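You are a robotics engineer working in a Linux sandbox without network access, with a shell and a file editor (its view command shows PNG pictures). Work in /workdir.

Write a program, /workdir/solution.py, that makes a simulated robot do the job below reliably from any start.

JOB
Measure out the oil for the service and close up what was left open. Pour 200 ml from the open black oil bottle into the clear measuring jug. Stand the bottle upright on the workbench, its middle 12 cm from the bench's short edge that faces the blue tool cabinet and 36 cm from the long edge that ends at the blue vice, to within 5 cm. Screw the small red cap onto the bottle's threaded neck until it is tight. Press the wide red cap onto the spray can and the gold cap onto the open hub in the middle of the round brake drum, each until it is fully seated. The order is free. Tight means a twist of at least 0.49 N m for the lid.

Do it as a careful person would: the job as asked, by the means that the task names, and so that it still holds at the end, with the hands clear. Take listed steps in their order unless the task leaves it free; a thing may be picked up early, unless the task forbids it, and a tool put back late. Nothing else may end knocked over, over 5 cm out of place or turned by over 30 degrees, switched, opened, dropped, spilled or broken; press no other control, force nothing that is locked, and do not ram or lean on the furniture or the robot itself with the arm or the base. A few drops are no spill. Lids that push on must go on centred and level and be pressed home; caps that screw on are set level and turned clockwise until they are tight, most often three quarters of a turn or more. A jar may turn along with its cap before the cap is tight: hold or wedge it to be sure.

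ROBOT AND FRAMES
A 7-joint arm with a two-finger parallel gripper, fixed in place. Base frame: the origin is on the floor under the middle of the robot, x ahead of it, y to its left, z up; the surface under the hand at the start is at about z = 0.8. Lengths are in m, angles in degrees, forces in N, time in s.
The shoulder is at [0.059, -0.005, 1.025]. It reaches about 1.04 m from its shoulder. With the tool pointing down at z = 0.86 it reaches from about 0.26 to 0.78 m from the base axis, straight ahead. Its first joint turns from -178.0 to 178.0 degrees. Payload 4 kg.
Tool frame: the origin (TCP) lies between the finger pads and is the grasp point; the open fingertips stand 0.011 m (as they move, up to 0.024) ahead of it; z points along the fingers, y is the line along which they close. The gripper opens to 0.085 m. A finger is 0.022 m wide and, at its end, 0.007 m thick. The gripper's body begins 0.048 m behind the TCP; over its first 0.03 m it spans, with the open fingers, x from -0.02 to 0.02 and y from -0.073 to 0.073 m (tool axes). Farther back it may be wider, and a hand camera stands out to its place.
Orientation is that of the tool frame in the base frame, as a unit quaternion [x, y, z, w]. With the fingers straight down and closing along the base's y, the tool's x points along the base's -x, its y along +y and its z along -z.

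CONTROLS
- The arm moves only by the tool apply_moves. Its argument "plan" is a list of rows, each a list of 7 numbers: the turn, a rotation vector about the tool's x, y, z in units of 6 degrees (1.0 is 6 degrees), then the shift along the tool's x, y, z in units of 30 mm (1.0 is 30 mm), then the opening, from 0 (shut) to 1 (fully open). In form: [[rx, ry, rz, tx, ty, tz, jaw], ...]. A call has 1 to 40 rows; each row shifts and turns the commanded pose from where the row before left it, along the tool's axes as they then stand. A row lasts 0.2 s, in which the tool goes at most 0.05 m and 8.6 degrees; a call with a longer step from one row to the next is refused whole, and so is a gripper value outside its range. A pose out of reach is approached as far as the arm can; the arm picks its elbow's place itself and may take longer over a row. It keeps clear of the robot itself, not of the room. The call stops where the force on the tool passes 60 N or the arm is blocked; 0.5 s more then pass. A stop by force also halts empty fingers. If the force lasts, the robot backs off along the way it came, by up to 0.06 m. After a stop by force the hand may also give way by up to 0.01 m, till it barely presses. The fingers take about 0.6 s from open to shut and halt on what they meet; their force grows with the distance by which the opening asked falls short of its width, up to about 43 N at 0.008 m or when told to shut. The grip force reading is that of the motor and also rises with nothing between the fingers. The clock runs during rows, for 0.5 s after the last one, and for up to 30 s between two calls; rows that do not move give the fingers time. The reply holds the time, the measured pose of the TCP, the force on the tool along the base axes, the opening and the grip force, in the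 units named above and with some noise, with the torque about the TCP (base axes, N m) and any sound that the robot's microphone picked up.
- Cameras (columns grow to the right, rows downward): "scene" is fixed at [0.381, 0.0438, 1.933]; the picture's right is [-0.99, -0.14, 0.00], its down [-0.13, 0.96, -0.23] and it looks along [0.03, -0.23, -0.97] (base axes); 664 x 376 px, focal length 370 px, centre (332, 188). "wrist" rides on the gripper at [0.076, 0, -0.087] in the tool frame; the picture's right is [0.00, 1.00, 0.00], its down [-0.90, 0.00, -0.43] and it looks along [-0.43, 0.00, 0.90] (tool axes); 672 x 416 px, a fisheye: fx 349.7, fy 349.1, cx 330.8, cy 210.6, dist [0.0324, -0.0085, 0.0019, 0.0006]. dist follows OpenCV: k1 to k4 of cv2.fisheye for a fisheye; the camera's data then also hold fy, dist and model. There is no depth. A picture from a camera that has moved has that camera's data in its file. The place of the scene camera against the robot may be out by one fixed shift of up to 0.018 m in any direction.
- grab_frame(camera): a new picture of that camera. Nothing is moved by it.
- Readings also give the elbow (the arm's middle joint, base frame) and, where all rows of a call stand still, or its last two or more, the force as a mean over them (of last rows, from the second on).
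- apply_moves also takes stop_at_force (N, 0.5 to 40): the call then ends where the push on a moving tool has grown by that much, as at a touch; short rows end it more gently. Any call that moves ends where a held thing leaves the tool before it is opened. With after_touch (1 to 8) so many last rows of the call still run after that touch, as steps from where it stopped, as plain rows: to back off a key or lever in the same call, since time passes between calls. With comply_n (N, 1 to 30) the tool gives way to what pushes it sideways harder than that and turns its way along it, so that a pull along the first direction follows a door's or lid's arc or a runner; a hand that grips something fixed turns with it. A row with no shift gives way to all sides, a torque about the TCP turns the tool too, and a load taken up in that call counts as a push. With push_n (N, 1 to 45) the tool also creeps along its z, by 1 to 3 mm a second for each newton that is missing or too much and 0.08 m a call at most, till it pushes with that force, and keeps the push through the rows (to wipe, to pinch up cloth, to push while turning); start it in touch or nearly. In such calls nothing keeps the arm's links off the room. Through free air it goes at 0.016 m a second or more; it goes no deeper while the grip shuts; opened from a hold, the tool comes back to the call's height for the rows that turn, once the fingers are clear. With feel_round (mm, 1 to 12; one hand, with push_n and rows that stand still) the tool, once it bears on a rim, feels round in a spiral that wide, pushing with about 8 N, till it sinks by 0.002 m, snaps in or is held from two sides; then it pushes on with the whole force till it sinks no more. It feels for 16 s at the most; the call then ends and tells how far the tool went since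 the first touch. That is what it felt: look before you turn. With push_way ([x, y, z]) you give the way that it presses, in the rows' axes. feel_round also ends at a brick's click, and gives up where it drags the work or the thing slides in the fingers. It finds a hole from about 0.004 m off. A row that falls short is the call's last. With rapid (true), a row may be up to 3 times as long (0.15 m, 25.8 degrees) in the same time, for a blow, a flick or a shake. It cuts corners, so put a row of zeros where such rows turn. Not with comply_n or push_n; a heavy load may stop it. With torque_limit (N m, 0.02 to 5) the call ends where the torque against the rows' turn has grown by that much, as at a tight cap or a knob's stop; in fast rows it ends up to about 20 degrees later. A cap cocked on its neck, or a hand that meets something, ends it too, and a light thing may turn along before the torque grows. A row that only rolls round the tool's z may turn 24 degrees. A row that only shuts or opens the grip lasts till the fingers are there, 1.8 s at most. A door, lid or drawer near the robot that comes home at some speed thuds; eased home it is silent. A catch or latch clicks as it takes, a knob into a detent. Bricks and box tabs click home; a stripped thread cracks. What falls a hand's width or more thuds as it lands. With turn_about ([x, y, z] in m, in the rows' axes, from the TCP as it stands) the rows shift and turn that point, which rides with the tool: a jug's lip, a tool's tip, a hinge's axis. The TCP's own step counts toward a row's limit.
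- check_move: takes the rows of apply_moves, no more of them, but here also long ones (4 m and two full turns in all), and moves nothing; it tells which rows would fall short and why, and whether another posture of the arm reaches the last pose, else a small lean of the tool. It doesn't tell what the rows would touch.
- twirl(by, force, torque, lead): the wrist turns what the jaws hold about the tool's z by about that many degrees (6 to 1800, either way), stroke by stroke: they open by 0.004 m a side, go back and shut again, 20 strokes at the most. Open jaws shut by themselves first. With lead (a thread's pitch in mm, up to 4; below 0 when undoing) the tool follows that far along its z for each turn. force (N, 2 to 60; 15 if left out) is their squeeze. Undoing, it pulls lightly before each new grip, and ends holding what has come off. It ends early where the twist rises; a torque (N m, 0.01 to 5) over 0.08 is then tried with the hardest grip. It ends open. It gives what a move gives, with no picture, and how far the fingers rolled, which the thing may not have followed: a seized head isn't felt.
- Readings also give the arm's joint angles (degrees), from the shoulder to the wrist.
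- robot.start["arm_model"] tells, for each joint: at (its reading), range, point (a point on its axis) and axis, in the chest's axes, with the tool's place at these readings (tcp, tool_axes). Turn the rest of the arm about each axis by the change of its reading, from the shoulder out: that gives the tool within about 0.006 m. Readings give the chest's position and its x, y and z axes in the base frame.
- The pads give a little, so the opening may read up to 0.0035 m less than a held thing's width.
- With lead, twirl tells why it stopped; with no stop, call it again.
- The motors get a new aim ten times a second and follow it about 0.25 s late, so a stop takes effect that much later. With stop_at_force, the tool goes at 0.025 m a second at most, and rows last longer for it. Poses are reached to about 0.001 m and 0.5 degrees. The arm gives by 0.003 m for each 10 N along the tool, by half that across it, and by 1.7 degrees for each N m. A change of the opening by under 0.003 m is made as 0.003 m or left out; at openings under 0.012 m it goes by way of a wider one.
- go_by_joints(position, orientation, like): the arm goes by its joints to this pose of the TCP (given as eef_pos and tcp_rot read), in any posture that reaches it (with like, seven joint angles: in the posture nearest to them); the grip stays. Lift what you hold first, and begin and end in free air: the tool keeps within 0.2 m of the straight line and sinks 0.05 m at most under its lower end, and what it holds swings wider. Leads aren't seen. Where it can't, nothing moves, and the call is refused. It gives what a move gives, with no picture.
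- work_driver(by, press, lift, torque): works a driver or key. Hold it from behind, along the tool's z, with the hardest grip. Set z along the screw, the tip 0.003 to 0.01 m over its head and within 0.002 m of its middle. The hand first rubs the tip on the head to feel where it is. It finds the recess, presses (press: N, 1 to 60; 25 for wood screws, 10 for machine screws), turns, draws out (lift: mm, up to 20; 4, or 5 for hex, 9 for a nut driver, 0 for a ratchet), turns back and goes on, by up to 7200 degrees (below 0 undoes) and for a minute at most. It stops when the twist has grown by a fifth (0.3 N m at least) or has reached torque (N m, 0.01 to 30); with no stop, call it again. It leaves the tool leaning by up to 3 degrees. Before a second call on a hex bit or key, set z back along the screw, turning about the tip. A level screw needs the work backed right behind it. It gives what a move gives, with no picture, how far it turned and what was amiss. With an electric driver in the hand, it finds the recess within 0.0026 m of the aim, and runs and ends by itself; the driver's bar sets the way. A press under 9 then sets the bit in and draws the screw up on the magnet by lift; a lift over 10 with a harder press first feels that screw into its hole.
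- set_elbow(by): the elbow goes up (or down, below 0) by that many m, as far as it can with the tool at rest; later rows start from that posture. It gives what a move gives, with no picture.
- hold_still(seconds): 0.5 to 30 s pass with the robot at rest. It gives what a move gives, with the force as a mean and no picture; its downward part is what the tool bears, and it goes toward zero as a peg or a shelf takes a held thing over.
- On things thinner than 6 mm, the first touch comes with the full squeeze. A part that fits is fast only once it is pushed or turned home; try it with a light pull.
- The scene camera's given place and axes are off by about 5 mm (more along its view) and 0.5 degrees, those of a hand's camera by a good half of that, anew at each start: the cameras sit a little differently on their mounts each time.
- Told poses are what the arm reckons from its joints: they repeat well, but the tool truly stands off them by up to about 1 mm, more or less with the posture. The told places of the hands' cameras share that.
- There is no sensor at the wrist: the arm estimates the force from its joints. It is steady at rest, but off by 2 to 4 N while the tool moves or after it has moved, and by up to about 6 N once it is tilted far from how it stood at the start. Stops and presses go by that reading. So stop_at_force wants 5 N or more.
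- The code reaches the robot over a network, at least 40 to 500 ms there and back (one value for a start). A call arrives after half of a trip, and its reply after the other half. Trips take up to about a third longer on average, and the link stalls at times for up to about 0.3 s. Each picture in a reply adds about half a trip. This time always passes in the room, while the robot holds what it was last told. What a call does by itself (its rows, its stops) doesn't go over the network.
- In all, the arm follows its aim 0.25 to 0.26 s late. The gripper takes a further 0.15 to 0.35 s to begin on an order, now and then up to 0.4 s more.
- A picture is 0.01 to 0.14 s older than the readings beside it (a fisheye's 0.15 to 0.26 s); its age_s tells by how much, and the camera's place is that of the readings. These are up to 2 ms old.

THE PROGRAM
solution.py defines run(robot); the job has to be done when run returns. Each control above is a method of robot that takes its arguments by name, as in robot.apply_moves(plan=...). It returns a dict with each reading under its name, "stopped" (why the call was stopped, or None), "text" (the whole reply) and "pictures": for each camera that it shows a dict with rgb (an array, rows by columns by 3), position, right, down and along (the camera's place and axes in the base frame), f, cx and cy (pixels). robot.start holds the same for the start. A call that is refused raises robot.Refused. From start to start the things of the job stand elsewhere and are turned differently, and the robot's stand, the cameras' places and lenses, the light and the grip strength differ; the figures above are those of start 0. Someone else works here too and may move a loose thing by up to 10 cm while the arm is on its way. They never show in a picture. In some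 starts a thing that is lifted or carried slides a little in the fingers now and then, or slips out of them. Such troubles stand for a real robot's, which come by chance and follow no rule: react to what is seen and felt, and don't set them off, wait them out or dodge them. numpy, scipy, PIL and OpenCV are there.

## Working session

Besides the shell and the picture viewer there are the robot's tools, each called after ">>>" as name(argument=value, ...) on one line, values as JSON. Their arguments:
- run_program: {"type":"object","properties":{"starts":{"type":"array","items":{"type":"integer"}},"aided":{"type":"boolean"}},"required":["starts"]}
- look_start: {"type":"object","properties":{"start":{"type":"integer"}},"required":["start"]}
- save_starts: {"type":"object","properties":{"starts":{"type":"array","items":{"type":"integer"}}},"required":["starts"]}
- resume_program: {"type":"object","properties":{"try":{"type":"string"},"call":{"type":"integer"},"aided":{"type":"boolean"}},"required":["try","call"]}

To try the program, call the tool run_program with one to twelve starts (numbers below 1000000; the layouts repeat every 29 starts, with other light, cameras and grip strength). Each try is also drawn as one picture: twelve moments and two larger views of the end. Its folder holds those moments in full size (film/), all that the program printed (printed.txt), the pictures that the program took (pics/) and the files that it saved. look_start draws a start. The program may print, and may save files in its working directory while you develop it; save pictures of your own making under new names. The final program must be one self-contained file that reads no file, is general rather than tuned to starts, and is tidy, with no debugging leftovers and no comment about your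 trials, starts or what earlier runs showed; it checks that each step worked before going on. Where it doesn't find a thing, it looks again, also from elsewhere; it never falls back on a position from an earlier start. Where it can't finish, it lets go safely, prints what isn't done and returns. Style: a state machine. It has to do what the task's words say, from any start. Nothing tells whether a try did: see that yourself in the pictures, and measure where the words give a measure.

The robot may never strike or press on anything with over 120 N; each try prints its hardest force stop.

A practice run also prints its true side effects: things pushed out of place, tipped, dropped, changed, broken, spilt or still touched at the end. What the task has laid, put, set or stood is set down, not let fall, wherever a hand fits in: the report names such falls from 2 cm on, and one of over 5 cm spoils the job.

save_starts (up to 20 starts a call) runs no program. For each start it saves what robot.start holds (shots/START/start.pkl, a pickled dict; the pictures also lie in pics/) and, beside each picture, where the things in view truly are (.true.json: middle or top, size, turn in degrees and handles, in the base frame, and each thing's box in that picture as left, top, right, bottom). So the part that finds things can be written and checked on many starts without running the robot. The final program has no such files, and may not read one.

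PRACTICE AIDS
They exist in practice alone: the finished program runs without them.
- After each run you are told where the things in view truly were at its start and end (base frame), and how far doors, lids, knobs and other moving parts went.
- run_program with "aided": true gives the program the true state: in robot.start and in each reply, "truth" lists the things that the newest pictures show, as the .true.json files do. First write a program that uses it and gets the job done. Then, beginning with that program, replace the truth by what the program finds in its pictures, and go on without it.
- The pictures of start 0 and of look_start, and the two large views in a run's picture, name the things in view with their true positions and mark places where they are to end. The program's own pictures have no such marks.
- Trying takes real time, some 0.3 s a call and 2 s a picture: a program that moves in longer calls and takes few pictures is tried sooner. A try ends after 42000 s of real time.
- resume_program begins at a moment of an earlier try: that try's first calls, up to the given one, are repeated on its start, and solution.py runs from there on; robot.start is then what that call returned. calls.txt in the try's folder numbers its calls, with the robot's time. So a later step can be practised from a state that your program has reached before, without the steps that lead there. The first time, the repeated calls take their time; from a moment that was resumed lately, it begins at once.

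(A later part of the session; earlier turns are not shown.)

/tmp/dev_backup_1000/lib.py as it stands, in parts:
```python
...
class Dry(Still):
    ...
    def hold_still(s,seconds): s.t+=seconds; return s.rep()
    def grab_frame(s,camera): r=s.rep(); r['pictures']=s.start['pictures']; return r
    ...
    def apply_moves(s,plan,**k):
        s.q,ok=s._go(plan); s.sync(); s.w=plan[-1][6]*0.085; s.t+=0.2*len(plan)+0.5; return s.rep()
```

```bash
cd /workdir; cat dev/x_log.py; ls runs | tr '\n' ' '; f=$(ls runs/041_start300/log.txt); grep -n -i -A22 "set_cap" $f | head -80
```

```text
# ---- dev logging (not part of the final program)
import os, pickle, sys, time
_LOG=open('log.txt','w'); _N=[0]; _TRUTH=[None]; _JOB=[None]; _T0=time.time()
def log(*a):
    t=_JOB[0].arm.reply['time'] if _JOB[0] else 0
    print('%6.1f'%t,*a,file=_LOG,flush=True)
def _key(t):
    n=t['name']
    if n=='lid': return 'small cap' if max(t['size'])<0.055 else 'wide cap'
    return {'grease cap':'gold cap','motor oil bottle':'bottle','measuring jug':'jug','penetrating oil can':'can','brake drum':'drum','mower cylinder head':'head'}.get(n)
_SEEN={}; TORQUE=True
def _true(name):
    t=(_TRUTH[0] or {}).get(name)
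    if t is None: return None
    c=np.array(t['centre'])
    return c-0.015*heading(t['yaw']) if name=='jug' else c
def _mid(name,pose): return pose[0]+pose[1][:,2]*{'bottle':.1115,'small cap':.011,'wide cap':.023,'gold cap':.015,'can':.081}.get(name,0)
class _Robot:
    def __init__(s,r): s.r=r; s.start=r.start; s.Refused=r.Refused; s.n=0
    def __getattr__(s,k):
        f=getattr(s.r,k)
        def g(**kw):
            s.n+=1
            try: r=f(**kw)
            except s.r.Refused as e: log('   REFUSED',k,str(e)[:150]); raise
            extra=[l for l in r['text'].split('\n') if l.split(':')[0].strip() not in ('time','eef_pos','tcp_rot','force','torque','gripper_width','grasp_force','joint angles','elbow','chest position','chest axes','mean force','',"joints allow a turn about the tool's z of",'stops so far') and k!='grab_frame']
            opt={a:b for a,b in kw.items() if a in('push_n','feel_round','stop_at_force')}
            roll=k=='apply_moves' and sys._getframe(4).f_code.co_name=='twist'
            if r.get('stopped') or any('heard' in l for l in extra) or ('push_n' in opt and not roll):
                log('   #%d'%s.n,k,opt,r['eef_pos'],'F',r['force'],'w',r['gripper_width'],'|'.join(extra)[:200])
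            if r.get('truth'):
                _TRUTH[0]={_key(t):t for t in r['truth'] if _key(t)}
                for n,t in _TRUTH[0].items():
                    held=_JOB[0] and (n in _JOB[0].eye.held or (n=='small cap' and n in _JOB[0].seated))
                    if n in _SEEN and not held and not _SEEN[n][2] and np.linalg.norm(np.array(t['centre'])-_SEEN[n][0])>0.004: log('   MOVED',n,_SEEN[n][0],'(t=%.1f)'%_SEEN[n][1],'->',t['centre'],'yaw',t['yaw'],'tilt',t['tilt'])
                    _SEEN[n]=(t['centre'],_JOB[0].arm.reply['time'],held)
            if TORQUE and roll:
                T=_TRUTH[0] or {}; rel='rel %.1f yaw %.1f tilt %s'%(wrapped(T['small cap']['yaw']-T['bottle']['yaw'],180),T['bottle']['yaw'],T['bottle']['tilt']) if 'small cap' in T and 'bottle' in T else ''
                log('      roll',round(kw['plan'][0][2]*6,1),'az %.1f'%facing(Rotation.from_quat(r['tcp_rot']).as_matrix()),'T',r['torque'],'F',r['force'],r['eef_pos'],rel)
            s.last=r
            return r
        return g
def _snap(self,_f=Eye.snap):
    v=_f(self); r=self.robot.last; _N[0]+=1; who=sys._getframe(1).f_code.co_name
    pickle.dump({'pic':r['pictures']['wrist'],'p':self.arm.p,'R':self.arm.rot,'w':self.arm.width,'truth':_TRUTH[0] if r.get('truth') else None,'mount':self.mount,'tint':self.tint,'things':dict(self.things),'held':dict(self.held),'who':who,'corner':self.corner},open('v%02d.pkl'%_N[0],'wb'))
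    return v
Eye.snap=_snap
_Q=[]
def best_fit(*a,_f=best_fit,**k):
    r=_f(*a,**k); _Q.append(r[1]); return r
def _spot(self,name,*views,_f=Eye.spot):
    _Q.clear(); r=_f(self,name,*views); t=_true(name); P=self.things[name]
    log('  v%02d spot'%_N[0],name,'moved',None if r is None else round(r*1e3,1),'q',np.round(_Q[:5],2),'tilt',tilt_of(P),*(('err',(1e3*(_mid(name,P)-t)[:2]).round(1),'true tilt',_TRUTH[0][name]['tilt']) if t is not None else (P[0].round(4),)))
    return r
Eye.spot=_spot
def _survey(self,names,*a,_f=Eye.survey):
    r=_f(self,names,*a); log('  v%02d survey'%_N[0],{n:self.things[n][0][:2].round(3).tolist() if n in self.things else None for n in names},'missed',r); return r
Eye.survey=_survey
def _refit(self,name,view,_f=Eye.refit_load):
    b=self.held[name]; a=_f(self,name,view); t=(_TRUTH[0] or {}).get(name); W=chain(self.arm.pose,a)
    log('  v%02d refit'%_N[0],name,'same' if a is b else (1e3*(_mid(name,a)-_mid(name,b))).round(1),round(angle_between(a[1],b[1]),1),'w',self.arm.width,*(('err',(1e3*(np.array(t['centre'])-_mid(name,W))).round(1),'tilt',t['tilt'],'model %.1f'%np.degrees(np.arccos(min(1,W[1][2,2])))) if t else ()))
    return a
Eye.refit_load=_refit
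def _follow(self,poses,*a,_f=Arm.follow,**k):
    r=_f(self,poses,*a,**k)
    if not r and not self.reply['stopped']: log('   SHORT',(1e3*(self.p-poses[-1][0])).round(1),round(angle_between(self.rot,poses[-1][1]),1),self.reply['joint angles'],self.reply['text'][-200:].replace('\n','|'))
    return r
Arm.follow=_follow
def read_oil(*a,_f=read_oil):
    r=_f(*a); log('  v%02d OIL'%_N[0],r); return r
def _weigh(self,n,_f=Gauge.weigh):
    _f(self,n); j=_JOB[0]; t=np.degrees(np.arccos(np.clip(j.arm.rot[2]@j.eye.held['bottle'][1][:,2],-1,1))); w=self.weights(); T=(_TRUTH[0] or {}).get('bottle',{})
    log('      weigh tilt %.2f F %.3f'%(t,n),'n',len(self.rest),'poured %.1f ahead %.1f left %.0f sd %.0f'%(self.poured(t,0),self.poured(t,1.4),w@self.left,np.sqrt(w@self.left**2-(w@self.left)**2)),'true tilt',T.get('tilt'),'real %.0f'%(time.time()-_T0))
Gauge.weigh=_weigh
def _remains(self,_f=Gauge.remains):
    r=_f(self); w=self.weights(); log('  METERED %.1f sd %.1f left %.0f brisk %.1f scale %.2f'%(w@self.out,np.sqrt(max(0,w@self.out**2-(w@self.out)**2)),r,w@self.briskness,w@self.scale)); return r
Gauge.remains=_remains
def _wrap(name,show=False):
    f=getattr(Job,name)
    def g(self,*a,**k):
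        if not show: log('#%d'%self.robot.n,name,self.duty,'(real %.0f)'%(time.time()-_T0))
        try: r=f(self,*a,**k)
        except Trouble as e:
            if not show: log('TROUBLE',e)
            raise
        if show: log('    ',name,[x for x in a if isinstance(x,(int,float,str))],'->',r if r is not None else '','w',self.arm.width,self.arm.reply['grasp_force'],'z',self.arm.p[2],'lean %.0f'%np.degrees(np.arccos(-np.clip(self.arm.rot[2,2],-1,1))))
        return r
    g.__name__=name; setattr(Job,name,g)
for _n in 'survey choose take_cap fetch_cap set_cap press_cap check_cap take_bottle find_jug check_oil aim pour stand_bottle run_down wedge check_bottle recover finish shift put_down'.split():
    if hasattr(Job,_n): _wrap(_n)
for _n in 'tighten take set_down'.split(): _wrap(_n,True)
SKIP=()
def run(robot):
    job=_JOB[0]=Job(_Robot(robot))
    if 'pour' in SKIP:
        def pour(self): self.tip(0); self.oil,self.oil_unread=200.,True; return self.stand_bottle
        Job.pour=pour
    for d in SKIP:
        if d in job.todo: job.todo.remove(d)
    try: job.run()
    finally: log('end: calls',job.robot.n,'real %.0f s'%(time.time()-_T0),'cpu %.0f'%time.process_time(),'todo',job.todo,'failures',dict(job.failures))
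002_start1 004_start4 005_start4 006_start4 007_start4 008_start0 008_start8 009_start8 010_start1 010_start11 010_start15 010_start17 010_start2 010_start21 010_start23 010_start26 010_start6 010_start8 011_start4 012_start4 013_start4 014_start4 015_start4 016_start33 017_start33 018_start33 019_start33 020_start33 021_start33 022_start33 023_start33 024_start119 024_start123 024_start127 024_start132 024_start134 024_start141 024_start142 024_start144 025_start2 026_start2 027_start2 027_start21 028_start2 028_start33 028_start6 028_start8 029_start0 029_start1 029_start12 029_start15 029_start23 029_start9 030_start15 031_start15 032_start15 033_start15 034_start0 034_start119 034_start2 034_start33 034_start5 034_start6 035_start15 035_start21 035_start4 035_start8 036_start12 036_start21 036_start23 036_start26 036_start5 036_start8 037_start23 037_start8 038_start1 038_start13 038_start18 038_start27 038_start7 038_start9 039_start21 039_start23 040_start21 041_start290 041_start291 041_start293 041_start300 041_start304 041_start306 041_start309 041_start310 041_start312 041_start314 041_start315 041_start318 042_start0 042_start2 042_start6 042_start8 043_start0 043_start8 044_start0 044_start13 044_start17 044_start8 045_start582 045_start585 045_start589 045_start596 045_start600 045_start604 046_start604 047_start604 048_start604 049_start604 8:  57.2 #28 set_cap gold cap (real 310)
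9-  61.2   v09 refit gold cap [-0.4  0.6 -1.1] 0.5 w 0.0497
10-  61.2   v09 spot drum moved 0.9 q [0.87 0.87 0.05 0.15 0.04] tilt 0 [ 0.4802 -0.6546  0.8   ]
11-  69.3    #35 apply_moves {'push_n': 24} [0.4816, -0.6556, 0.8955] F [3.3, -2.0, 22.8] w 0.0497 
12-  77.2 #38 check_cap gold cap (real 342)
13-  81.5   v10 spot gold cap moved 0.3 q [0.87 0.23 0.29 0.26 0.28] tilt 0 [ 0.4803 -0.6543  0.86  ]
14-  81.5 #41 press_cap gold cap (real 347)
15-  88.9    #45 apply_moves {'push_n': 15} [0.4786, -0.6526, 0.9188] F [1.1, -1.8, 14.6] w 0.0 
16-  92.1    #46 apply_moves {'push_n': 25} [0.4782, -0.6525, 0.9177] F [1.9, -1.8, 25.0] w 0.0 heard: snap
17-  97.0    SHORT [ -2.5   3.9 -27.3] 2.0 [-60.5, 52.4, -1.5, 46.9, -6.0, 56.6, 17.1]  17.1]|elbow: [0.2201, -0.2931, 1.2821]|joints allow a turn about the tool's z of: [210.0, -180.0]|chest position: [0.0002, 0.0, 1.0248]|chest axes: [[1.0, 0.0, 0.0], [0.0, 1.0, 0.0], [0.0, 0.0, 1.0]]
18- 100.1 #49 check_cap gold cap (real 368)
19- 104.2   v11 spot gold cap moved 0.8 q [0.91 0.23 0.3  0.22 0.27] tilt 0 [ 0.4799 -0.6537  0.86  ]
20- 104.2 #52 choose gold cap (real 373)
21- 104.2 #52 take_cap wide cap (real 373)
22- 107.9   v12 spot wide cap moved 1.1 q [1.25 1.25 0.18 0.08 0.13] tilt 0 [ 0.6286 -0.5459  0.8   ]
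23- 113.6   v13 spot wide cap moved 0.8 q [1.35 1.35 0.09 0.18 0.02] tilt 0 [ 0.6284 -0.5451  0.8   ]
24- 123.1      take ['wide cap'] -> 55 w 0.0603 12.8 z 0.8825 lean 25
25: 123.1 #62 set_cap wide cap (real 393)
26- 129.2   v14 refit wide cap [ 1.   0.6 -0.9] 1.3 w 0.0603
27- 129.2   v14 spot can moved 0.2 q [0.66 0.66 0.15 0.15 0.08] tilt 0 [ 0.6606 -0.3733  0.8   ]
28- 135.6    #70 apply_moves {'push_n': 14} [0.6616, -0.3738, 0.9631] F [1.4, -0.7, 13.5] w 0.0653 
29- 143.0 #73 check_cap wide cap (real 420)
30- 146.8   v15 spot wide cap moved 0.4 q [1.32 0.49 0.48 0.14 0.45] tilt 0 [ 0.6603 -0.373   0.93  ]
31- 146.8 #76 press_cap wide cap (real 425)
32- 156.2    #80 apply_moves {'push_n': 15} [0.6617, -0.3741, 1.0021] F [2.9, -2.9, 14.7] w 0.0 heard: snap
33- 164.2 #83 check_cap wide cap (real 441)
34- 169.0   v16 spot wide cap moved 0.4 q [1.36 0.49 0.48 0.12 0.35] tilt 0 [ 0.6601 -0.3727  0.93  ]
35- 169.0 #86 choose wide cap (real 446)
36- 169.0 #86 take_bottle oil (real 446)
37- 176.4   v17 spot bottle moved 0.3 q [1.08 1.08 0.4  1.08 0.19] tilt 0 [ 0.5297 -0.0609  0.8   ]
38- 190.9   v18 spot bottle moved 1.2 q [1.27 1.27 1.27 1.27 0.  ] tilt 0 [ 0.5309 -0.061   0.8   ]
39- 205.9      take ['bottle', 0.02] -> 6 w 0.0556 27.1 z 0.9753 lean 53
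40- 205.9 #99 find_jug oil (real 484)
41- 211.5   v19 refit bottle [-0.5  1.  -1. ] 2.5 w 0.0556
42- 211.5   v19 spot jug moved 2.0 q [0.41 0.41 0.19 0.19 0.11] tilt 0 [ 0.5796 -0.2704  0.8   ]
43- 211.5 #103 aim oil (real 495)
44- 223.8    REFUSED go_by_joints it found no way there; nothing moved
45- 235.0   v20 refit bottle [-2.9  0.1 -1.5] 14.6 w 0.0556
46- 240.2   v21 refit bottle [ 0.5 -0.1 -0.8] 0.2 w 0.0559
47- 240.2   v21 spot jug moved 1.3 q [0.52 0.5  0.14 0.14 0.11] tilt 0 [ 0.5792 -0.2691  0.8   ]
--
151: 546.0 #272 set_cap small cap (real 12230)
152- 553.5   v39 refit small cap [-1.5  0.8  2.1] 2.8 w 0.0393
153- 553.5   v39 spot bottle moved 2.6 q [1.3  1.3  1.3  1.3  0.28] tilt 0 [ 0.3541 -0.2816  0.8   ]
154- 557.0    #279 apply_moves {'stop_at_force': 7} [0.3541, -0.2797, 1.0483] F [0.1, -1.9, 2.1] w 0.0393 stopped in row 5: the force on the tool changed by as much as was asked; the commanded pose now lies on the row's line, as far along as the tool got
155- 558.8    #280 apply_moves {'push_n': 10, 'feel_round': 6} [0.3497, -0.2834, 1.0488] F [3.5, -0.2, 10.3] w 0.0393 the tool went since the first touch: [-0.0043, -0.0035, 0.0012]
156- 576.3 TROUBLE the small cap does not go onto its seat
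157- 576.3 #280 recover small cap (real 12273)
158- 579.0   v40 refit small cap [ 1.4 -0.  -1.1] 0.8 w 0.0393
159- 583.9 #286 put_down small cap (real 12285)
160- 590.1    #290 apply_moves {'stop_at_force': 7} [0.319, -0.524, 0.8263] F [0.2, -2.3, 2.2] w 0.0393 stopped in row 13: the force on the tool changed by as much as was asked; the commanded pose now lies on the row's line, as far along as the tool got
161- 595.4      set_down ['small cap'] ->  w 0.0848 0.1 z 0.8263 lean 4
162- 602.9 #295 survey small cap (real 12306)
163- 635.9   v46 survey {'bottle': [0.354, -0.281], 'jug': [0.581, -0.269], 'small cap': [0.319, -0.523]} missed []
164- 635.9 #313 choose survey (real 12341)
165- 635.9 #313 take_cap small cap (real 12341)
166- 645.5   v47 spot small cap moved 0.9 q [1.14 1.14 0.86 0.14 0.31] tilt 0 [ 0.3181 -0.5233  0.8   ]
167- 651.9   v48 spot small cap moved 0.4 q [1.3  1.3  0.11 0.19 0.13] tilt 0 [ 0.3177 -0.5234  0.8   ]
168- 660.8      take ['small cap'] -> 9 w 0.0393 27.5 z 0.8772 lean 0
169: 660.8 #323 set_cap small cap (real 12366)
170- 669.0   v49 refit small cap [-0.9  0.5  2.3] 2.9 w 0.0393
171- 669.0   v49 spot bottle moved 0.2 q [1.25 1.25 1.25 1.26 0.08] tilt 0 [ 0.3544 -0.2813  0.8   ]
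172- 672.7    #329 apply_moves {'stop_at_force': 7} [0.3542, -0.28, 1.0487] F [0.9, -2.1, 2.4] w 0.0393 stopped in row 5: the force on the tool changed by as much as was asked; the commanded pose now lies on the row's line, as far along as the tool got
173- 674.5    #330 apply_moves {'push_n': 10, 'feel_round': 6} [0.3483, -0.2832, 1.0345] F [4.1, 2.0, 8.3] w 0.0393 the tool went since the first touch: [-0.0057, -0.0029, 0.0006]
174- 692.7 #330 run_down small cap (real 12413)
175- 692.7    #331 apply_moves {'push_n': 18} [0.3445, -0.2864, 1.0305] F [-3.8, -2.1, 17.0] w 0.0393 
176- 707.8 #336 wedge small cap (real 12436)
177- 718.4   v51 spot bottle moved 30.0 q [0.15 0.77 0.77 0.77 0.39] tilt 0 [ 0.3433 -0.2921  0.8   ]
178- 737.0   v52 refit bottle [0.2 0.1 0.6] 0.0 w 0.0393
179- 737.0       roll -3.0 az 50.6 T [0.11, -0.02, 0.15] F [1.0, -0.9, -4.8] [0.2406, -0.4768, 1.0446] 
180- 739.2       roll 1.0 az 48.7 T [0.11, 0.01, 0.09] F [0.7, -1.2, -5.4] [0.2408, -0.4768, 1.0444] 
181- 740.5       roll 1.0 az 46.5 T [0.23, -0.08, 0.06] F [0.0, -1.7, -5.3] [0.241, -0.4771, 1.0447] 
182- 741.9       roll 1.0 az 44.7 T [0.12, -0.1, 0.11] F [0.0, -1.4, -4.8] [0.2409, -0.4772, 1.0449] 
183- 743.2       roll -3.0 az 50.6 T [0.16, -0.22, 0.17] F [-0.1, -1.0, -4.9] [0.2407, -0.477, 1.0452] 
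184- 744.4       roll 1.0 az 48.6 T [0.15, -0.2, 0.18] F [-0.1, -1.9, -4.8] [0.2406, -0.4771, 1.0451] 
185- 745.7       roll 1.0 az 46.8 T [0.18, -0.26, 0.15] F [-0.3, -1.7, -4.5] [0.2413, -0.4767, 1.0445] 
186- 747.0       roll 1.0 az 44.9 T [0.19, -0.16, 0.09] F [-0.2, -1.4, -5.1] [0.2412, -0.477, 1.0448] 
187- 748.2       roll -3.0 az 50.7 T [0.16, -0.11, 0.18] F [0.5, -1.4, -5.8] [0.241, -0.4771, 1.0452] 
188- 749.5       roll 1.0 az 48.8 T [0.13, -0.01, 0.17] F [1.1, -1.2, -5.2] [0.2409, -0.4771, 1.044] 
189- 750.8       roll 1.0 az 46.9 T [0.23, 0.07, 0.23] F [0.8, -1.6, -5.0] [0.2417, -0.4769, 1.0441] 
```

```bash
cd /workdir; sed -n 20,460p dev/p5_eye.py
```

```text
        "small cap": Cap("bottle", 0.223, 0.205, 18)}
LOOSE = ("drum", "bottle", "jug", "can", "wide cap", "gold cap", "small cap")
CLUTTER_HEIGHT = 0.08
AROUND = range(-165, 181, 15)
# The camera's places for a survey: distance from the base axis, azimuth from the bench's middle, height, lean.
SURVEY = ((0.43, -22, 0.55, -18), (0.43, 22, 0.55, -18), (0.53, 24, 0.52, -3), (0.66, 15, 0.5, 4),
          (0.66, -15, 0.5, 4), (0.53, -24, 0.52, -3))


class Eye:
    """Takes pictures, and keeps track of where the things are and of what the hand holds."""

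    def __init__(self, robot, arm, room):
        self.robot, self.arm, self.room = robot, arm, room
        self.lens = Lens(robot.start["pictures"]["wrist"])
        scene = robot.start["pictures"]["scene"]
        place, along = np.array(scene["position"]), np.array(scene["along"])
        self.middle = place + along * (BENCH_Z - place[2]) / along[2]
        self.mount, self.tint, self.corner = np.zeros(6), None, None
        self.bare = None
        self.things, self.held, self.dangles = {}, {}, False
        self.handled = set()

    def place_of(self, name):
        if name not in self.things:
            raise Trouble("the %s has not been found" % name)
        return self.things[name][0]

    def note(self, name, pose):
        self.things[name] = pose
        foot, rot = pose
        if tilt_of(pose):
            shape, middle = SHAPES[name], middle_of(name, pose)
            top = middle[2] - BENCH_Z + shape.radius
            self.room.put(name, (middle[:2], middle[:2], np.hypot(shape.radius, shape.height / 2), top))
            return
        self.room.put(name, *[((foot + rot @ [x0, y0, 0])[:2], (foot + rot @ [x1, y1, 0])[:2], radius,
                               foot[2] - BENCH_Z + height) for x0, y0, x1, y1, radius, height in BULK[name]])

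    def forget(self, name):
        self.things.pop(name, None)
        self.room.things.pop(name, None)

    def may_have_fallen(self, name):
        return name in CAPS and name in self.handled

    def tilts(self, name):
        """How a thing may rest, apart from upside down: a red cap that has fallen may lie on its side."""
        return (0, 90) if self.may_have_fallen(name) and name != "gold cap" else (0,)

    def perched(self, name):
        """Whether a cap rests on something other than the bench."""
        return name in CAPS and name in self.things and \
            middle_of(name, self.things[name])[2] > BENCH_Z + SHAPES[name].radius + 0.012

    def snap(self):
        """A new view, taken at rest."""
        self.arm.wait()
        view = View(self.robot.grab_frame(camera="wrist")["pictures"]["wrist"], self.arm.width, self.mount)
        if self.tint is not None:
            view.balance(self.tint)
        return view

    def past_load(self, view):
        for name, pose in self.held.items():
            view.hide(SHAPES[name], chain(self.arm.pose, pose))
        return view

    def refit_load(self, name, view):
        """How the load sits in the hand (its pose in the tool frame), seeing that it may have slid on the pads."""
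        held, whole = self.held[name], copy(view)
        whole.free = np.ones_like(view.free)
        if name != "bottle":
            return self.refit_cap(name, held, whole)
        if slant(held) < 140:
            return self.refit_bottle(held, whole)
        cap = chain(held, CAP_ON_BOTTLE)
        place, rot = self.refit_cap("small cap", cap, whole)
        return chain((place, rot if angle_between(rot, cap[1]) > 6 else cap[1]), undo(CAP_ON_BOTTLE))

    def refit_cap(self, name, held, view):
        """Fits a cap between the fingers. The more it is seen end-on, the clearer a tilt has to show to be believed."""
        tool, shape = self.arm.pose, SHAPES[name]
        parts, rims = shape.parts, [TOP_RIMS[name]] if name in TOP_RIMS else []
        if name == "wide cap":
            squeeze = LEVEL + ((self.arm.width - 0.002) / 0.0634 - 1) * np.outer(held[1][1], held[1][1])
            parts, rims = [parts[0] @ squeeze], [rims[0] @ squeeze]
        shape = Shape(shape.sure, shape.height, parts, rims, colour=None if name == "gold cap" else shape.colour)
        guesses = [chain(tool, (held[0] + 0.006 * way[[0, 2, 1]], held[1])) for way in (np.zeros(3), *circle(1, 6))]
        found = [best_fit(shape, [view], guesses, np.array([0.006, 0.001, 0.006, 0.3, spin, 0]), tool[1])
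                 for spin in (0.5, 7)]
        end_on = (180 - slant(held)) / 300
        pose, quality = found[found[1][1] > (1.1 + end_on) * found[0][1]]
        return chain(undo(tool), pose) if quality > 0.75 * shape.sure else held

    def refit_bottle(self, held, view):
        """Fits the bottle in a grip from its end: first roughly to softened edges, from many guesses, then finely.

        Where it doesn't show and the jaws have closed in, it has slid down and dangles by its neck.
        """
        tool, shape, soft = self.arm.pose, BOTTLE_IN_HAND, copy(view)
        soft.edges = 3 * cv2.GaussianBlur(view.edges, (0, 0), 4)
        spread = np.array([0.01, 0.001, 0.01, 0.3, 6, 0])
        slid = [chain(tool, chain((np.zeros(3), turn([0, 1, 0], swing)), (held[0] - sunk * held[1][:, 2], held[1])))
                for swing in range(-20, 21, 10) for sunk in (-0.01, 0.005, 0.02, 0.035, 0.05)]
        found = []
        for guesses, reach in (([chain(tool, held)], 0.3), ([chain(tool, held)], 1), (slid, 1)):
            rough = best_fit(shape, [soft], guesses, reach * spread, tool[1])[0]
            found.append(best_fit(shape, [view], [rough], spread / 5, tool[1]))
        pose, quality = max(found, key=lambda result: result[1])
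        self.dangles = quality <= shape.sure and self.arm.width < 0.052
        if self.dangles:
            pose = backed(tool, 0.028)[0] - 0.195 * UP, turn(UP, facing(tool[1]))
        return chain(undo(tool), pose) if quality > shape.sure or self.dangles else held

    def on_bench(self, xy, margin=0.0):
        inside = ((xy - self.corner[0][:2]) @ self.corner[1][:2, :2] < -margin).all(-1)
        return inside & (np.linalg.norm(xy, axis=-1) < 1.08)

    def vacant(self, xy, name):
        """Where on the bench a thing might stand, given the others."""
        room = Room()
        room.things = {other: self.room.things[other] for other in self.things if not self.perched(other)}
        points = np.concatenate([xy, np.full(xy.shape[:-1] + (1,), BENCH_Z + 0.012)], -1)
        return self.on_bench(xy, 0.012) & (room.gap(points[..., None, :], 0, (name, "bench")) > 0.012)

    def survey(self, names, swing=0.0):
        """Looks over the whole bench from above and notes where these things are. Gives those that it missed."""
        if self.corner is None:
            self.room.put("unknown", (self.middle[:2], self.middle[:2], 2.0, 0.225))
        views = []
        for reach, aside, height, lean in SURVEY:
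            choices = [(out, down, inward, roll) for out in (0, 0.06) for down in (0, 0.07) for inward in (0, 0.5)
                       for roll in (0, 25, -25)]
            poses = []
            for out, down, inward, roll in choices:
                azimuth = azimuth_of(self.middle) + swing + aside * (1 - inward)
                place = at((reach + out) * heading(azimuth), height - down)
                poses.append([camera_pose(place, azimuth + roll, lean - 90 * out)])
            self.arm.reach(poses, np.abs(choices) @ [8, 8, 2, 0.02])
            views.append(self.snap())
        if self.corner is None:
            views.append(View(self.robot.start["pictures"]["wrist"]))
            self.mount, self.tint = find_mount(views), bench_tint(views)
            for view in views:
                view.correct(self.mount)
                view.balance(self.tint)
        chart = Chart(views, 0.6 * heading(azimuth_of(self.middle)), 0.6)
        if self.corner is None:
            self.find_bench(chart)
            self.room.things.pop("unknown")
        known = dict(self.things)
        for name in names:
            self.forget(name)
        for name in names:
            pose, quality = locate(name, chart, lambda xy: self.vacant(xy, name), self.tilts(name))
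            if quality > SHAPES[name].sure:
                self.note(name, self.with_handle(views, pose) if name == "jug" else pose)
        missed = [name for name in names if name not in self.things]
        for name in set(missed) & set(known):
            self.note(name, known[name])
        astray = [name for name in missed if self.may_have_fallen(name) and self.look_around(name)]
        self.map_clutter(chart)
        return [name for name in missed if not any(name in (cap, CAPS[cap].seat) for cap in astray)]

    def find_bench(self, chart):
        """Finds the vice, then the two edges that meet at it. The corner's x axis points out over the short edge."""
        vice, quality = locate("vice", chart, lambda xy: np.linalg.norm(xy, axis=-1) < 0.9)
        guess = vice[0] + vice[1] @ [0.065, 0.11, 0], vice[1]
        corner, sharp = best_fit(SHAPES["corner"], chart.views, [guess], level_spread(0.03, 3))
        if quality < SHAPES["vice"].sure or sharp < SHAPES["corner"].sure:
            raise Trouble("the bench's corner with the vice was not found")
        self.corner = corner
        self.note("vice", fit(SHAPES["vice"], chart.views, (vice[0], corner[1]), level_spread(0.004))[0])

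    @staticmethod
    def with_handle(views, jug):
        poses = [(jug[0], turn(UP, yaw)) for yaw in range(0, 360, 30)]
        return best_fit(SHAPES["handle"], views, poses, level_spread(0, 16))[0]

    def map_clutter(self, chart):
        """Whatever is neither bench nor flat blue cloth nor a known thing is taken as something to keep clear of."""
        for view in chart.views:
            for name, pose in self.things.items():
                view.hide(SHAPES[name], pose, 5)
        (bench, count), (cloth, _) = chart.layer("bench", 0.012), chart.layer("blue", 0.012)
        xy = chart.grid.points(0)[..., :2]
        odd = (bench + cloth < 0.25 * count) & self.on_bench(xy, 0.02)
        odd = cv2.morphologyEx(np.uint8(odd), cv2.MORPH_OPEN, np.ones((7, 7)))
        distance = (ndimage.distance_transform_edt(1 - odd) - ndimage.distance_transform_edt(odd)) * chart.grid.cell
        self.room.layers = [(chart.grid, distance, CLUTTER_HEIGHT)] if odd.any() else []
        self.bare = chart.grid, ndimage.distance_transform_edt(cloth < 0.5 * count + 0.1) * chart.grid.cell

    def free_places(self):
        """The roomiest places on the bare bench within easy reach."""
        grid, bare = self.bare
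        points = grid.points(0.02)
        xy, reach = points[..., :2], np.linalg.norm(points[..., :2], axis=-1)
        room = np.minimum(bare, self.room.gap(points[..., None, :], 0, ("bench",)))
        room = np.where(self.on_bench(xy, 0.08) & (reach > 0.35) & (reach < 0.68), room, -1)
        for _ in range(4):
            place = grid.peak(room)[0]
            room[np.linalg.norm(xy - place, axis=-1) < 0.08] = -1
            yield at(place, 0)

    def spot(self, name, view, tilts=()):
        """Finds a thing at or near its last known place. Gives how far it has moved, or None."""
        shape, before = SHAPES[name], self.things[name]

        def nearby(xy):
            return self.vacant(xy, name) & (np.linalg.norm(xy - before[0][:2], axis=-1) < 0.15)

        spin = 6 if name == "bottle" or tilt_of(before) == 90 else 0
        pose, quality = best_fit(shape, [view], [before], level_spread(0.006, spin))
        other, better = locate(name, Chart([view], before[0], 0.22), nearby, tilts or (tilt_of(before),))
        if better > quality + (0.01 if tilt_of(other) == 90 else 0.05):
            pose, quality = (self.with_handle([view], other) if name == "jug" else other), better
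        if quality < shape.sure:
            return None
        self.note(name, pose)
        return apart(pose[0], before[0])

    def follow_others(self, name, view):
        """Finds anew the other things that should show in a view and don't. Tells whether any has moved."""
        moved = []
        for other, pose in list(self.things.items()):
            shape = SHAPES[other]
            if other in LOOSE and other != name and shape.outline(view, pose)[3].mean() > 0.75 \
                    and not self.blocked(self.arm.pose, middle_of(other, pose), (other,)) \
                    and fit(shape, [view], pose, level_spread(0.004), 3)[1] < 0.65 * shape.sure:
                moved.append(self.spot(other, view) or 0)
        return max(moved, default=0) > 0.008

    def sighting(self, target, rot, pixel, tcp_z):
        """The tool's pose with these axes and at this height from which a point shows at a pixel."""
        ray = rot @ CAMERA_AXES.T @ self.lens.ray(pixel)
        lens = rot @ CAMERA_AT
        return target + ray * (tcp_z + lens[2] - target[2]) / min(ray[2], -0.05) - lens, rot

    def blocked(self, pose, target, skip):
        """Whether something stands between the camera and a point."""
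        sight = np.linspace(pose[0] + pose[1] @ CAMERA_AT, target, 12)[:-1]
        return bool(self.room.gap(sight, 0.02, skip) < 0)

    def face(self, name, distance, steep, aside=0.0):
        """Takes the empty hand to where it has a good view of a thing, and gives that view."""
        foot = self.place_of(name)
        target = middle_of(name, self.things[name])
        choices = [(swing, lift) for swing in range(-150, 181, 30) for lift in (0, 15, 30) if steep + lift <= 100]
        poses, costs = [], []
        for swing, lift in choices:
            azimuth, lean = azimuth_of(foot) + swing, 90 - steep - lift
            poses.append([camera_pose(target - distance * leaning(azimuth, lean)[:, 2], azimuth, lean - 8)])
            costs.append(abs(swing - aside) / 90 + lift / 20 + 5 * self.blocked(poses[-1][0], target, (name,)))
        self.arm.reach(poses, costs, least=0.03, wanted=0.07)
        return self.snap()

    def look_at(self, name):
        """Goes and finds a thing anew, if need be from several sides."""
        for distance, aside in ((0.33, 0), (0.4, 50), (0.45, -50)):
            view = self.face(name, distance, 70, aside)
            if self.spot(name, view, self.tilts(name)) is not None:
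                pose = self.things[name]
                if self.may_have_fallen(name) and tilt_of(pose) != 90 and not self.perched(name):
                    self.note(name, resting(name, middle_of(name, pose), 180 * shows_hollow(name, view, pose), 0))
                    self.spot(name, view)
                self.follow_others(name, view)
                return self.things[name]
        raise Trouble("the %s is not where it was" % name)

    def look_around(self, name):
        """Looks for a cap that may have fallen onto its seat, or against it. Tells whether it is there."""
        seat = CAPS[name].seat
        views = [self.face(seat, 0.2 + SHAPES[seat].height / 2, 60, aside) for aside in (0, 90, -90)]
        pose, quality = locate_astray(name, views, self.place_of(seat), SHAPES[seat].height + 0.04)
        if quality > SHAPES[name].sure:
            self.note(name, pose)
            if self.on_seat(name):
                self.note(name, (at(middle_of(name, pose), CAPS[name].home), LEVEL))
        return quality > SHAPES[name].sure

    def on_seat(self, name):
        """Whether a cap sits level and centred on its seat."""
        pose, home = self.things[name], (at(self.place_of(CAPS[name].seat), CAPS[name].home), LEVEL)
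        return is_level(pose) and np.linalg.norm(middle_of(name, pose) - middle_of(name, home)) < 0.008

    def oil_in_jug(self):
        """Reads the oil's level from close by, from side after side until three readings agree. None if none do."""
        jug = self.look_at("jug")[0]
        target, readings, taken = jug + 0.03 * UP, [], []
        choices = [(distance, azimuth) for distance in (0.19, 0.23, 0.28) for azimuth in AROUND]
        poses = [[camera_pose(target - distance * leaning(azimuth, 45)[:, 2], azimuth, 25)]
                 for distance, azimuth in choices]
        costs = [25 * distance + 9 * self.blocked(pose, jug + 0.045 * heading(azimuth + 180), ("jug",))
                 for (distance, azimuth), (pose,) in zip(choices, poses)]
        for _ in range(6):
            stale = [sum(3 * max(0, 1 - abs(wrapped(azimuth - other)) / 40) for other in taken)
                     for _, azimuth in choices]
            taken.append(choices[self.arm.reach(poses, np.add(costs, stale), least=0.025, wanted=0.04)][1])
            readings.append(read_oil(self.snap(), jug))
            known = np.sort([reading for reading in readings if reading is not None])
            if len(known) > 2 and min(known[2:] - known[:-2]) < 9:
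                return float(known[np.argmin(known[2:] - known[:-2]):][:3].mean())
        return None
```

```bash
cd /workdir; grep -h -A6 "set_cap gold" runs/0[2-4]*/log.txt | grep -E "apply_moves" | grep -v "push_n': 24" | cut -c1-210 | head -40; echo; grep -h "set_cap gold" runs/0[2-4]*/log.txt | wc -l
cat > solution.py <<'EOF'
def run(robot):
    def show(tag):
        r = robot.grab_frame(camera="wrist")
        print(tag, [(t["name"], t["centre"], t["tilt"]) for t in r.get("truth", []) if t["name"] in ("grease cap", "brake drum")])
    def move(rows, **k):
        r = robot.apply_moves(plan=rows, **k); print("   ", r["eef_pos"], r["force"], r["gripper_width"], [l for l in r["text"].splitlines() if "heard" in l])
    robot.hold_still(seconds=4); show("waited")
    move([[0,0,0,0,0,-0.4,0]]); show("unloaded")
    move([[0,0,0,0,0,0,1]]); robot.hold_still(seconds=1); show("opened")
EOF
```

```text
  96.5    #38 apply_moves {} [0.5872, -0.5595, 0.9173] F [-2.4, 2.0, 5.7] w 0.0 joints allow a turn about the tool's z of: [220.0, -170.0]|heard: snap
  72.1    #34 apply_moves {'stop_at_force': 7} [0.5914, -0.5597, 0.8983] F [-0.2, 0.4, 0.9] w 0.0496 stopped in row 4: the force on the tool changed by as much as was asked; the commanded pose now lies on the r
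  71.9    #34 apply_moves {'stop_at_force': 7} [0.6221, -0.5455, 0.8973] F [-0.5, 2.0, 1.0] w 0.0495 stopped in row 4: the force on the tool changed by as much as was asked; the commanded pose now lies on the r
  71.5    #34 apply_moves {'stop_at_force': 7} [0.5907, -0.5591, 0.8979] F [-1.6, 1.4, 1.4] w 0.0496 stopped in row 5: the force on the tool changed by as much as was asked; the commanded pose now lies on the r
  63.7    #34 apply_moves {'stop_at_force': 7} [0.8036, -0.2095, 0.9] F [2.3, -1.5, 0.7] w 0.0495 stopped in row 5: the force on the tool changed by as much as was asked; the commanded pose now lies on the row'
  65.6    #35 apply_moves {'push_n': 10, 'feel_round': 5} [0.804, -0.2098, 0.8952] F [-1.2, -0.8, 1.7] w 0.0495 the tool went since the first touch: [0.0002, 0.0, -0.0047]|heard: snap|stopped in row 5: it sank 
  62.8    #40 apply_moves {'stop_at_force': 7} [0.7687, 0.2054, 0.8965] F [0.8, 0.0, 0.7] w 0.0496 stopped in row 4: the force on the tool changed by as much as was asked; the commanded pose now lies on the row
  63.9    #35 apply_moves {'stop_at_force': 7} [0.206, -0.6872, 0.8968] F [-0.7, -0.4, 1.5] w 0.0496 stopped in row 4: the force on the tool changed by as much as was asked; the commanded pose now lies on the r
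  60.9    #35 apply_moves {'stop_at_force': 7} [0.8076, -0.0018, 0.9028] F [1.7, 1.2, 2.4] w 0.0488 stopped in row 4: the force on the tool changed by as much as was asked; the commanded pose now lies on the ro
  62.5    #36 apply_moves {'push_n': 10, 'feel_round': 6} [0.8079, -0.0005, 0.903] F [-1.4, -10.9, 9.1] w 0.0488 the tool went since the first touch: [0.0003, 0.0014, 0.0]
 410.2    #232 apply_moves {'stop_at_force': 7} [0.808, -0.0017, 0.9016] F [-0.3, 0.3, 2.1] w 0.0492 stopped in row 4: the force on the tool changed by as much as was asked; the commanded pose now lies on the r
 354.4    #208 apply_moves {'stop_at_force': 7} [0.5844, -0.6195, 0.8984] F [0.3, -1.3, 0.9] w 0.0498 stopped in row 4: the force on the tool changed by as much as was asked; the commanded pose now lies on the 
  61.6    #35 apply_moves {'stop_at_force': 7} [0.8767, 0.0117, 0.8977] F [-1.4, -0.3, 2.0] w 0.0496 stopped in row 4: the force on the tool changed by as much as was asked; the commanded pose now lies on the r
  59.6    #36 apply_moves {'stop_at_force': 7} [0.7324, 0.4149, 0.8966] F [-3.4, -0.6, 0.3] w 0.0496 stopped in row 4: the force on the tool changed by as much as was asked; the commanded pose now lies on the r
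  63.1    #40 apply_moves {'stop_at_force': 7} [0.7692, 0.2058, 0.8961] F [0.0, 0.2, 0.7] w 0.0496 stopped in row 4: the force on the tool changed by as much as was asked; the commanded pose now lies on the row
  65.3    #35 apply_moves {'stop_at_force': 7} [0.2051, -0.6862, 0.8975] F [-0.9, 1.0, 0.4] w 0.0496 stopped in row 4: the force on the tool changed by as much as was asked; the commanded pose now lies on the r
  60.9    #34 apply_moves {'stop_at_force': 7} [0.4331, -0.6636, 0.8971] F [-1.4, 0.3, -0.7] w 0.0495 stopped in row 4: the force on the tool changed by as much as was asked; the commanded pose now lies on the 
  65.2    #34 apply_moves {'stop_at_force': 7} [0.4728, -0.6886, 0.8984] F [0.0, 1.1, 0.1] w 0.0497 stopped in row 4: the force on the tool changed by as much as was asked; the commanded pose now lies on the ro
  61.4    #35 apply_moves {} [0.7553, 0.2626, 0.9357] F [-1.0, 0.3, 1.1] w 0.0 stopped in row 1: the held thing left the tool; the commanded pose is now the measured one
  68.9    #35 apply_moves {'stop_at_force': 7} [0.805, -0.2017, 0.8961] F [0.5, -0.8, 1.4] w 0.0497 stopped in row 4: the force on the tool changed by as much as was asked; the commanded pose now lies on the ro
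  56.2    #35 apply_moves {'stop_at_force': 7} [0.8295, -0.0565, 0.8958] F [-1.9, 0.8, 1.9] w 0.0497 stopped in row 4: the force on the tool changed by as much as was asked; the commanded pose now lies on the r
 549.3    #287 apply_moves {'stop_at_force': 7} [0.4332, -0.6635, 0.8964] F [-1.3, 0.8, 2.9] w 0.0496 stopped in row 4: the force on the tool changed by as much as was asked; the commanded pose now lies on the 

45
```

>>> resume_program(try="045_start604", call=37, aided=true)

```text
start 604: the program ran to its end; ended at 76 s after 7 calls; force stops 0; side effects: none; picture: runs/050_start604/film.png
truly, at the start (base frame, m): motor oil bottle middle [0.366, 0.453, 0.911], turned 7.0 degrees; measuring jug middle [0.557, 0.437, 0.872], turned 167.0 degrees; workbench top top [0.6, 0.38, 0.8], turned 180.0 degrees; penetrating oil can middle [0.798, 0.398, 0.881], turned 86.0 degrees; brake drum middle [0.719, -0.003, 0.834], turned -87.0 degrees; vice jaw middle [0.29, -0.05, 0.87], slid to -0.0 (shut 0.0, open 0.08); vice screw bar middle [0.215, -0.05, 0.846], turned to -0.0 degrees (shut 0.0, open 200.0); lid middle [0.48, 0.06, 0.811], turned 180.0 degrees; spark plug middle [0.54, 0.17, 0.843], turned -166.0 degrees; grease cap middle [0.58, -0.06, 0.815], turned 180.0 degrees
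truly, at the end (base frame, m): motor oil bottle middle [0.366, 0.453, 0.911], turned 7.0 degrees; measuring jug middle [0.557, 0.437, 0.872], turned 167.0 degrees; workbench top top [0.6, 0.38, 0.8], turned 180.0 degrees; penetrating oil can middle [0.798, 0.398, 0.881], turned 86.0 degrees; brake drum middle [0.719, -0.003, 0.834], turned -87.0 degrees; grease cap middle [0.719, -0.003, 0.876], turned 179.0 degrees; wheel nut middle [0.685, -0.04, 0.856], turned -87.0 degrees; wheel nut middle [0.682, 0.03, 0.856], turned -87.0 degrees; wheel nut middle [0.756, -0.037, 0.856], turned -87.0 degrees; wheel nut middle [0.753, 0.034, 0.856], turned -87.0 degrees; lid middle [0.78, 0.21, 0.823], turned 180.0 degrees; first side latch middle [0.931, 0.096, 0.835], turned to 55.0 degrees (shut 0.0, open 80.0); spark plug middle [0.54, 0.17, 0.843], turned -166.0 degrees; lid middle [0.48, 0.06, 0.811], turned 180.0 degrees; mower cylinder head middle [0.54, 0.17, 0.818], turned -166.0 degrees; quarter drive deep socket middle [0.999, 0.177, 0.833], turned 180.0 degrees
truly, parts that move: vice jaw slides from 0 (shut) to 80 (open) mm: -0 at the start, -0 to -0 on the way, -0 at the end; vice screw bar turns from 0 (shut) to 200 (open) degrees: -0 at the start, -0 to -0 on the way, -0 at the end; first side latch turns from 0 (shut) to 80 (open) degrees: 55 at the start, 55 to 55 on the way, 55 at the end
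waited [('brake drum', [0.719, -0.003, 0.834], 0), ('grease cap', [0.718, -0.003, 0.88], 10)]
    [0.717, -0.0032, 0.8932] [5.5, -0.3, 4.2] 0.0495 []
unloaded [('brake drum', [0.719, -0.003, 0.834], 0), ('grease cap', [0.718, -0.003, 0.876], 0)]
    [0.7172, -0.0033, 0.893] [-1.1, -0.6, 0.5] 0.0852 []
opened [('brake drum', [0.719, -0.003, 0.834], 0), ('grease cap', [0.719, -0.003, 0.876], 0)]
```

```bash
cd /workdir; cat dev/build.sh dev/x_nopour.py dev/ed.py; cat dev/exp16.py | head -50; grep -n "def slant" -A4 dev/p1*.py; grep -n "def is_level" -A4 dev/p*.py; grep -n "def tilt_of" -A6 dev/p*.py; grep -n '"gold cap"' dev/p4*.py
```

```text
#!/bin/bash
# usage: build.sh [extra files]  -> /workdir/solution.py
cd /workdir/dev && cat p[0-9]_*.py "$@" > ../solution.py && python3 -m py_compile ../solution.py
SKIP=('pour',)
def sub(f,a,b):
    s=open(f).read(); assert s.count(a)==1,(f,a,s.count(a)); open(f,'w').write(s.replace(a,b))
def between(f,a,b,new):
    s=open(f).read(); assert s.count(a)==1,(f,a,s.count(a)); i=s.index(a); j=s.index(b,i+1); open(f,'w').write(s[:i]+new+s[j:])
def _around(self,name,_f=Eye.look_around):
    _Q.clear(); r=_f(self,name); P=self.things.get(name); t=(_TRUTH[0] or {}).get(name)
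    log('  v%02d AROUND'%_N[0],name,r,np.round(_Q,2),*((middle_of(name,P).round(4),'slant %.0f az %.0f'%(slant(P),azimuth_of(P[1][:,2]))) if P else ()),'true',t and (t['centre'],t['tilt'],t['yaw']))
    return r
Eye.look_around=_around
def shows_hollow(name,view,pose,_f=shows_hollow):
    r=_f(name,view,pose); log('  v%02d HOLLOW'%_N[0],name,r,'true tilt',((_TRUTH[0] or {}).get(name) or {}).get('tilt')); return r
def run(robot):
    job=_JOB[0]=Job(_Robot(robot)); arm,eye=job.arm,job.eye
    st=int(os.getcwd().split('start')[-1]); rng=np.random.default_rng(st)
    plan={k:list(v) for k,v in PLANS[st].items()}
    job.todo=list(plan)
    real=job.set_cap
    def set_cap():
        name=job.duty; cap=CAPS[name]
        if not plan[name]: return real()
        what=plan[name].pop(0); job.failures.clear(); job.moves.clear()
        if what=='invert':
            job.put_down(name,*job.spare_poses(name)); eye.look_at(name)
            grips=[tip_grip(name,0,az,l,HOLDS[name].width) for l in (-45,) for az in AROUND]
            job.take(name,grips,0.0,Hold(0.053,0,0) if name=='gold cap' else HOLDS[name]); grip=undo(eye.held[name]); poses=[]; costs=[]
            for place in eye.free_places():
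                for yaw in AROUND:
                    for h in (0.004,0.01,0.02,0.04):
                        for sg in (1,-1):
                            R=turn(UP,yaw)@turn(grip[1][:,1],sg*118); half=SHAPES[name].height/2
                            poses.append((at(place,SHAPES[name].radius+h)-half*R[:,2],R)); costs.append(100*h+rng.uniform(0,1))
            paths=[[raised(chain(p,grip),0.08),chain(p,grip),raised(chain(p,grip),0.15)] for p in poses]
            i=arm.reach(paths,costs,skip=('bench',),laden=range(1)); arm.trace([paths[i][1]],0.02); job.let_go(); arm.trace([backed(arm.pose,0.04),paths[i][2]])
        else:
            off,h=what
            paths=job.ways_onto(eye.place_of(cap.seat),undo(eye.held[name])); path=paths[arm.reach(paths,skip=(cap.seat,))]
            eye.spot(cap.seat,job.watch_load(name))
            home=standing(undo(eye.held[name]),at(eye.place_of(cap.seat)+off*heading(rng.uniform(0,360)),cap.rim+h),facing(path[2][1]))
            arm.trace([home]); job.let_go(); arm.wait(1.0); arm.trace([raised(home,0.06)])
        eye.snap(); log('DROPPED',name,what,(_TRUTH[0] or {}).get(name))
        raise Trouble('dropped on purpose')
    set_cap.__name__='set_cap'; job.set_cap=set_cap
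    def wedge(): job.todo.remove('small cap'); return job.choose
    job.wedge=wedge
    try: job.run()
    finally: log('end: calls',job.robot.n,'real %.0f s'%(time.time()-_T0),'todo',job.todo,'failures',dict(job.failures))
def _let_go(self,_f=Job.let_go):
    if sys._getframe(1).f_code.co_name=='put_down':
        self.eye.snap(); log('  v%02d BEFORE RELEASE'%_N[0],(_TRUTH[0] or {}).get('gold cap'),'model',middle_of('gold cap',chain(self.arm.pose,self.eye.held['gold cap'])).round(4),slant(chain(self.arm.pose,self.eye.held['gold cap'])).__round__(1),'lean %.0f'%(180-slant(self.arm.pose)),'camera up' if self.arm.rot[2,0]>0 else 'camera down')
        _f(self); self.eye.snap(); log('  v%02d AFTER RELEASE'%_N[0],(_TRUTH[0] or {}).get('gold cap'))
    else: _f(self)
Job.let_go=_let_go
88:def slant(pose):
89-    """The angle between a pose's z axis and that of its frame."""
90-    return float(np.degrees(np.arccos(np.clip(pose[1][2, 2], -1, 1))))
91-
92-
dev/p4_find.py:133:def is_level(pose):
dev/p4_find.py-134-    """Whether a thing stands about level, either way up."""
dev/p4_find.py-135-    return abs(wrapped(slant(pose), 180)) < 12
dev/p4_find.py-136-
dev/p4_find.py-137-
dev/p4_find.py:128:def tilt_of(pose):
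dev/p4_find.py-129-    """The tilt of the resting pose that is nearest to this one."""
dev/p4_find.py-130-    return 90 * round(slant(pose) / 90)
dev/p4_find.py-131-
dev/p4_find.py-132-
dev/p4_find.py-133-def is_level(pose):
dev/p4_find.py-134-    """Whether a thing stands about level, either way up."""
65:    "gold cap": Shape(
114:TOP_RIMS = {"gold cap": ring(0.022, 0.0272), "wide cap": ring(0.03, 0.0445), "small cap": ring(0.019, 0.0205)}
```

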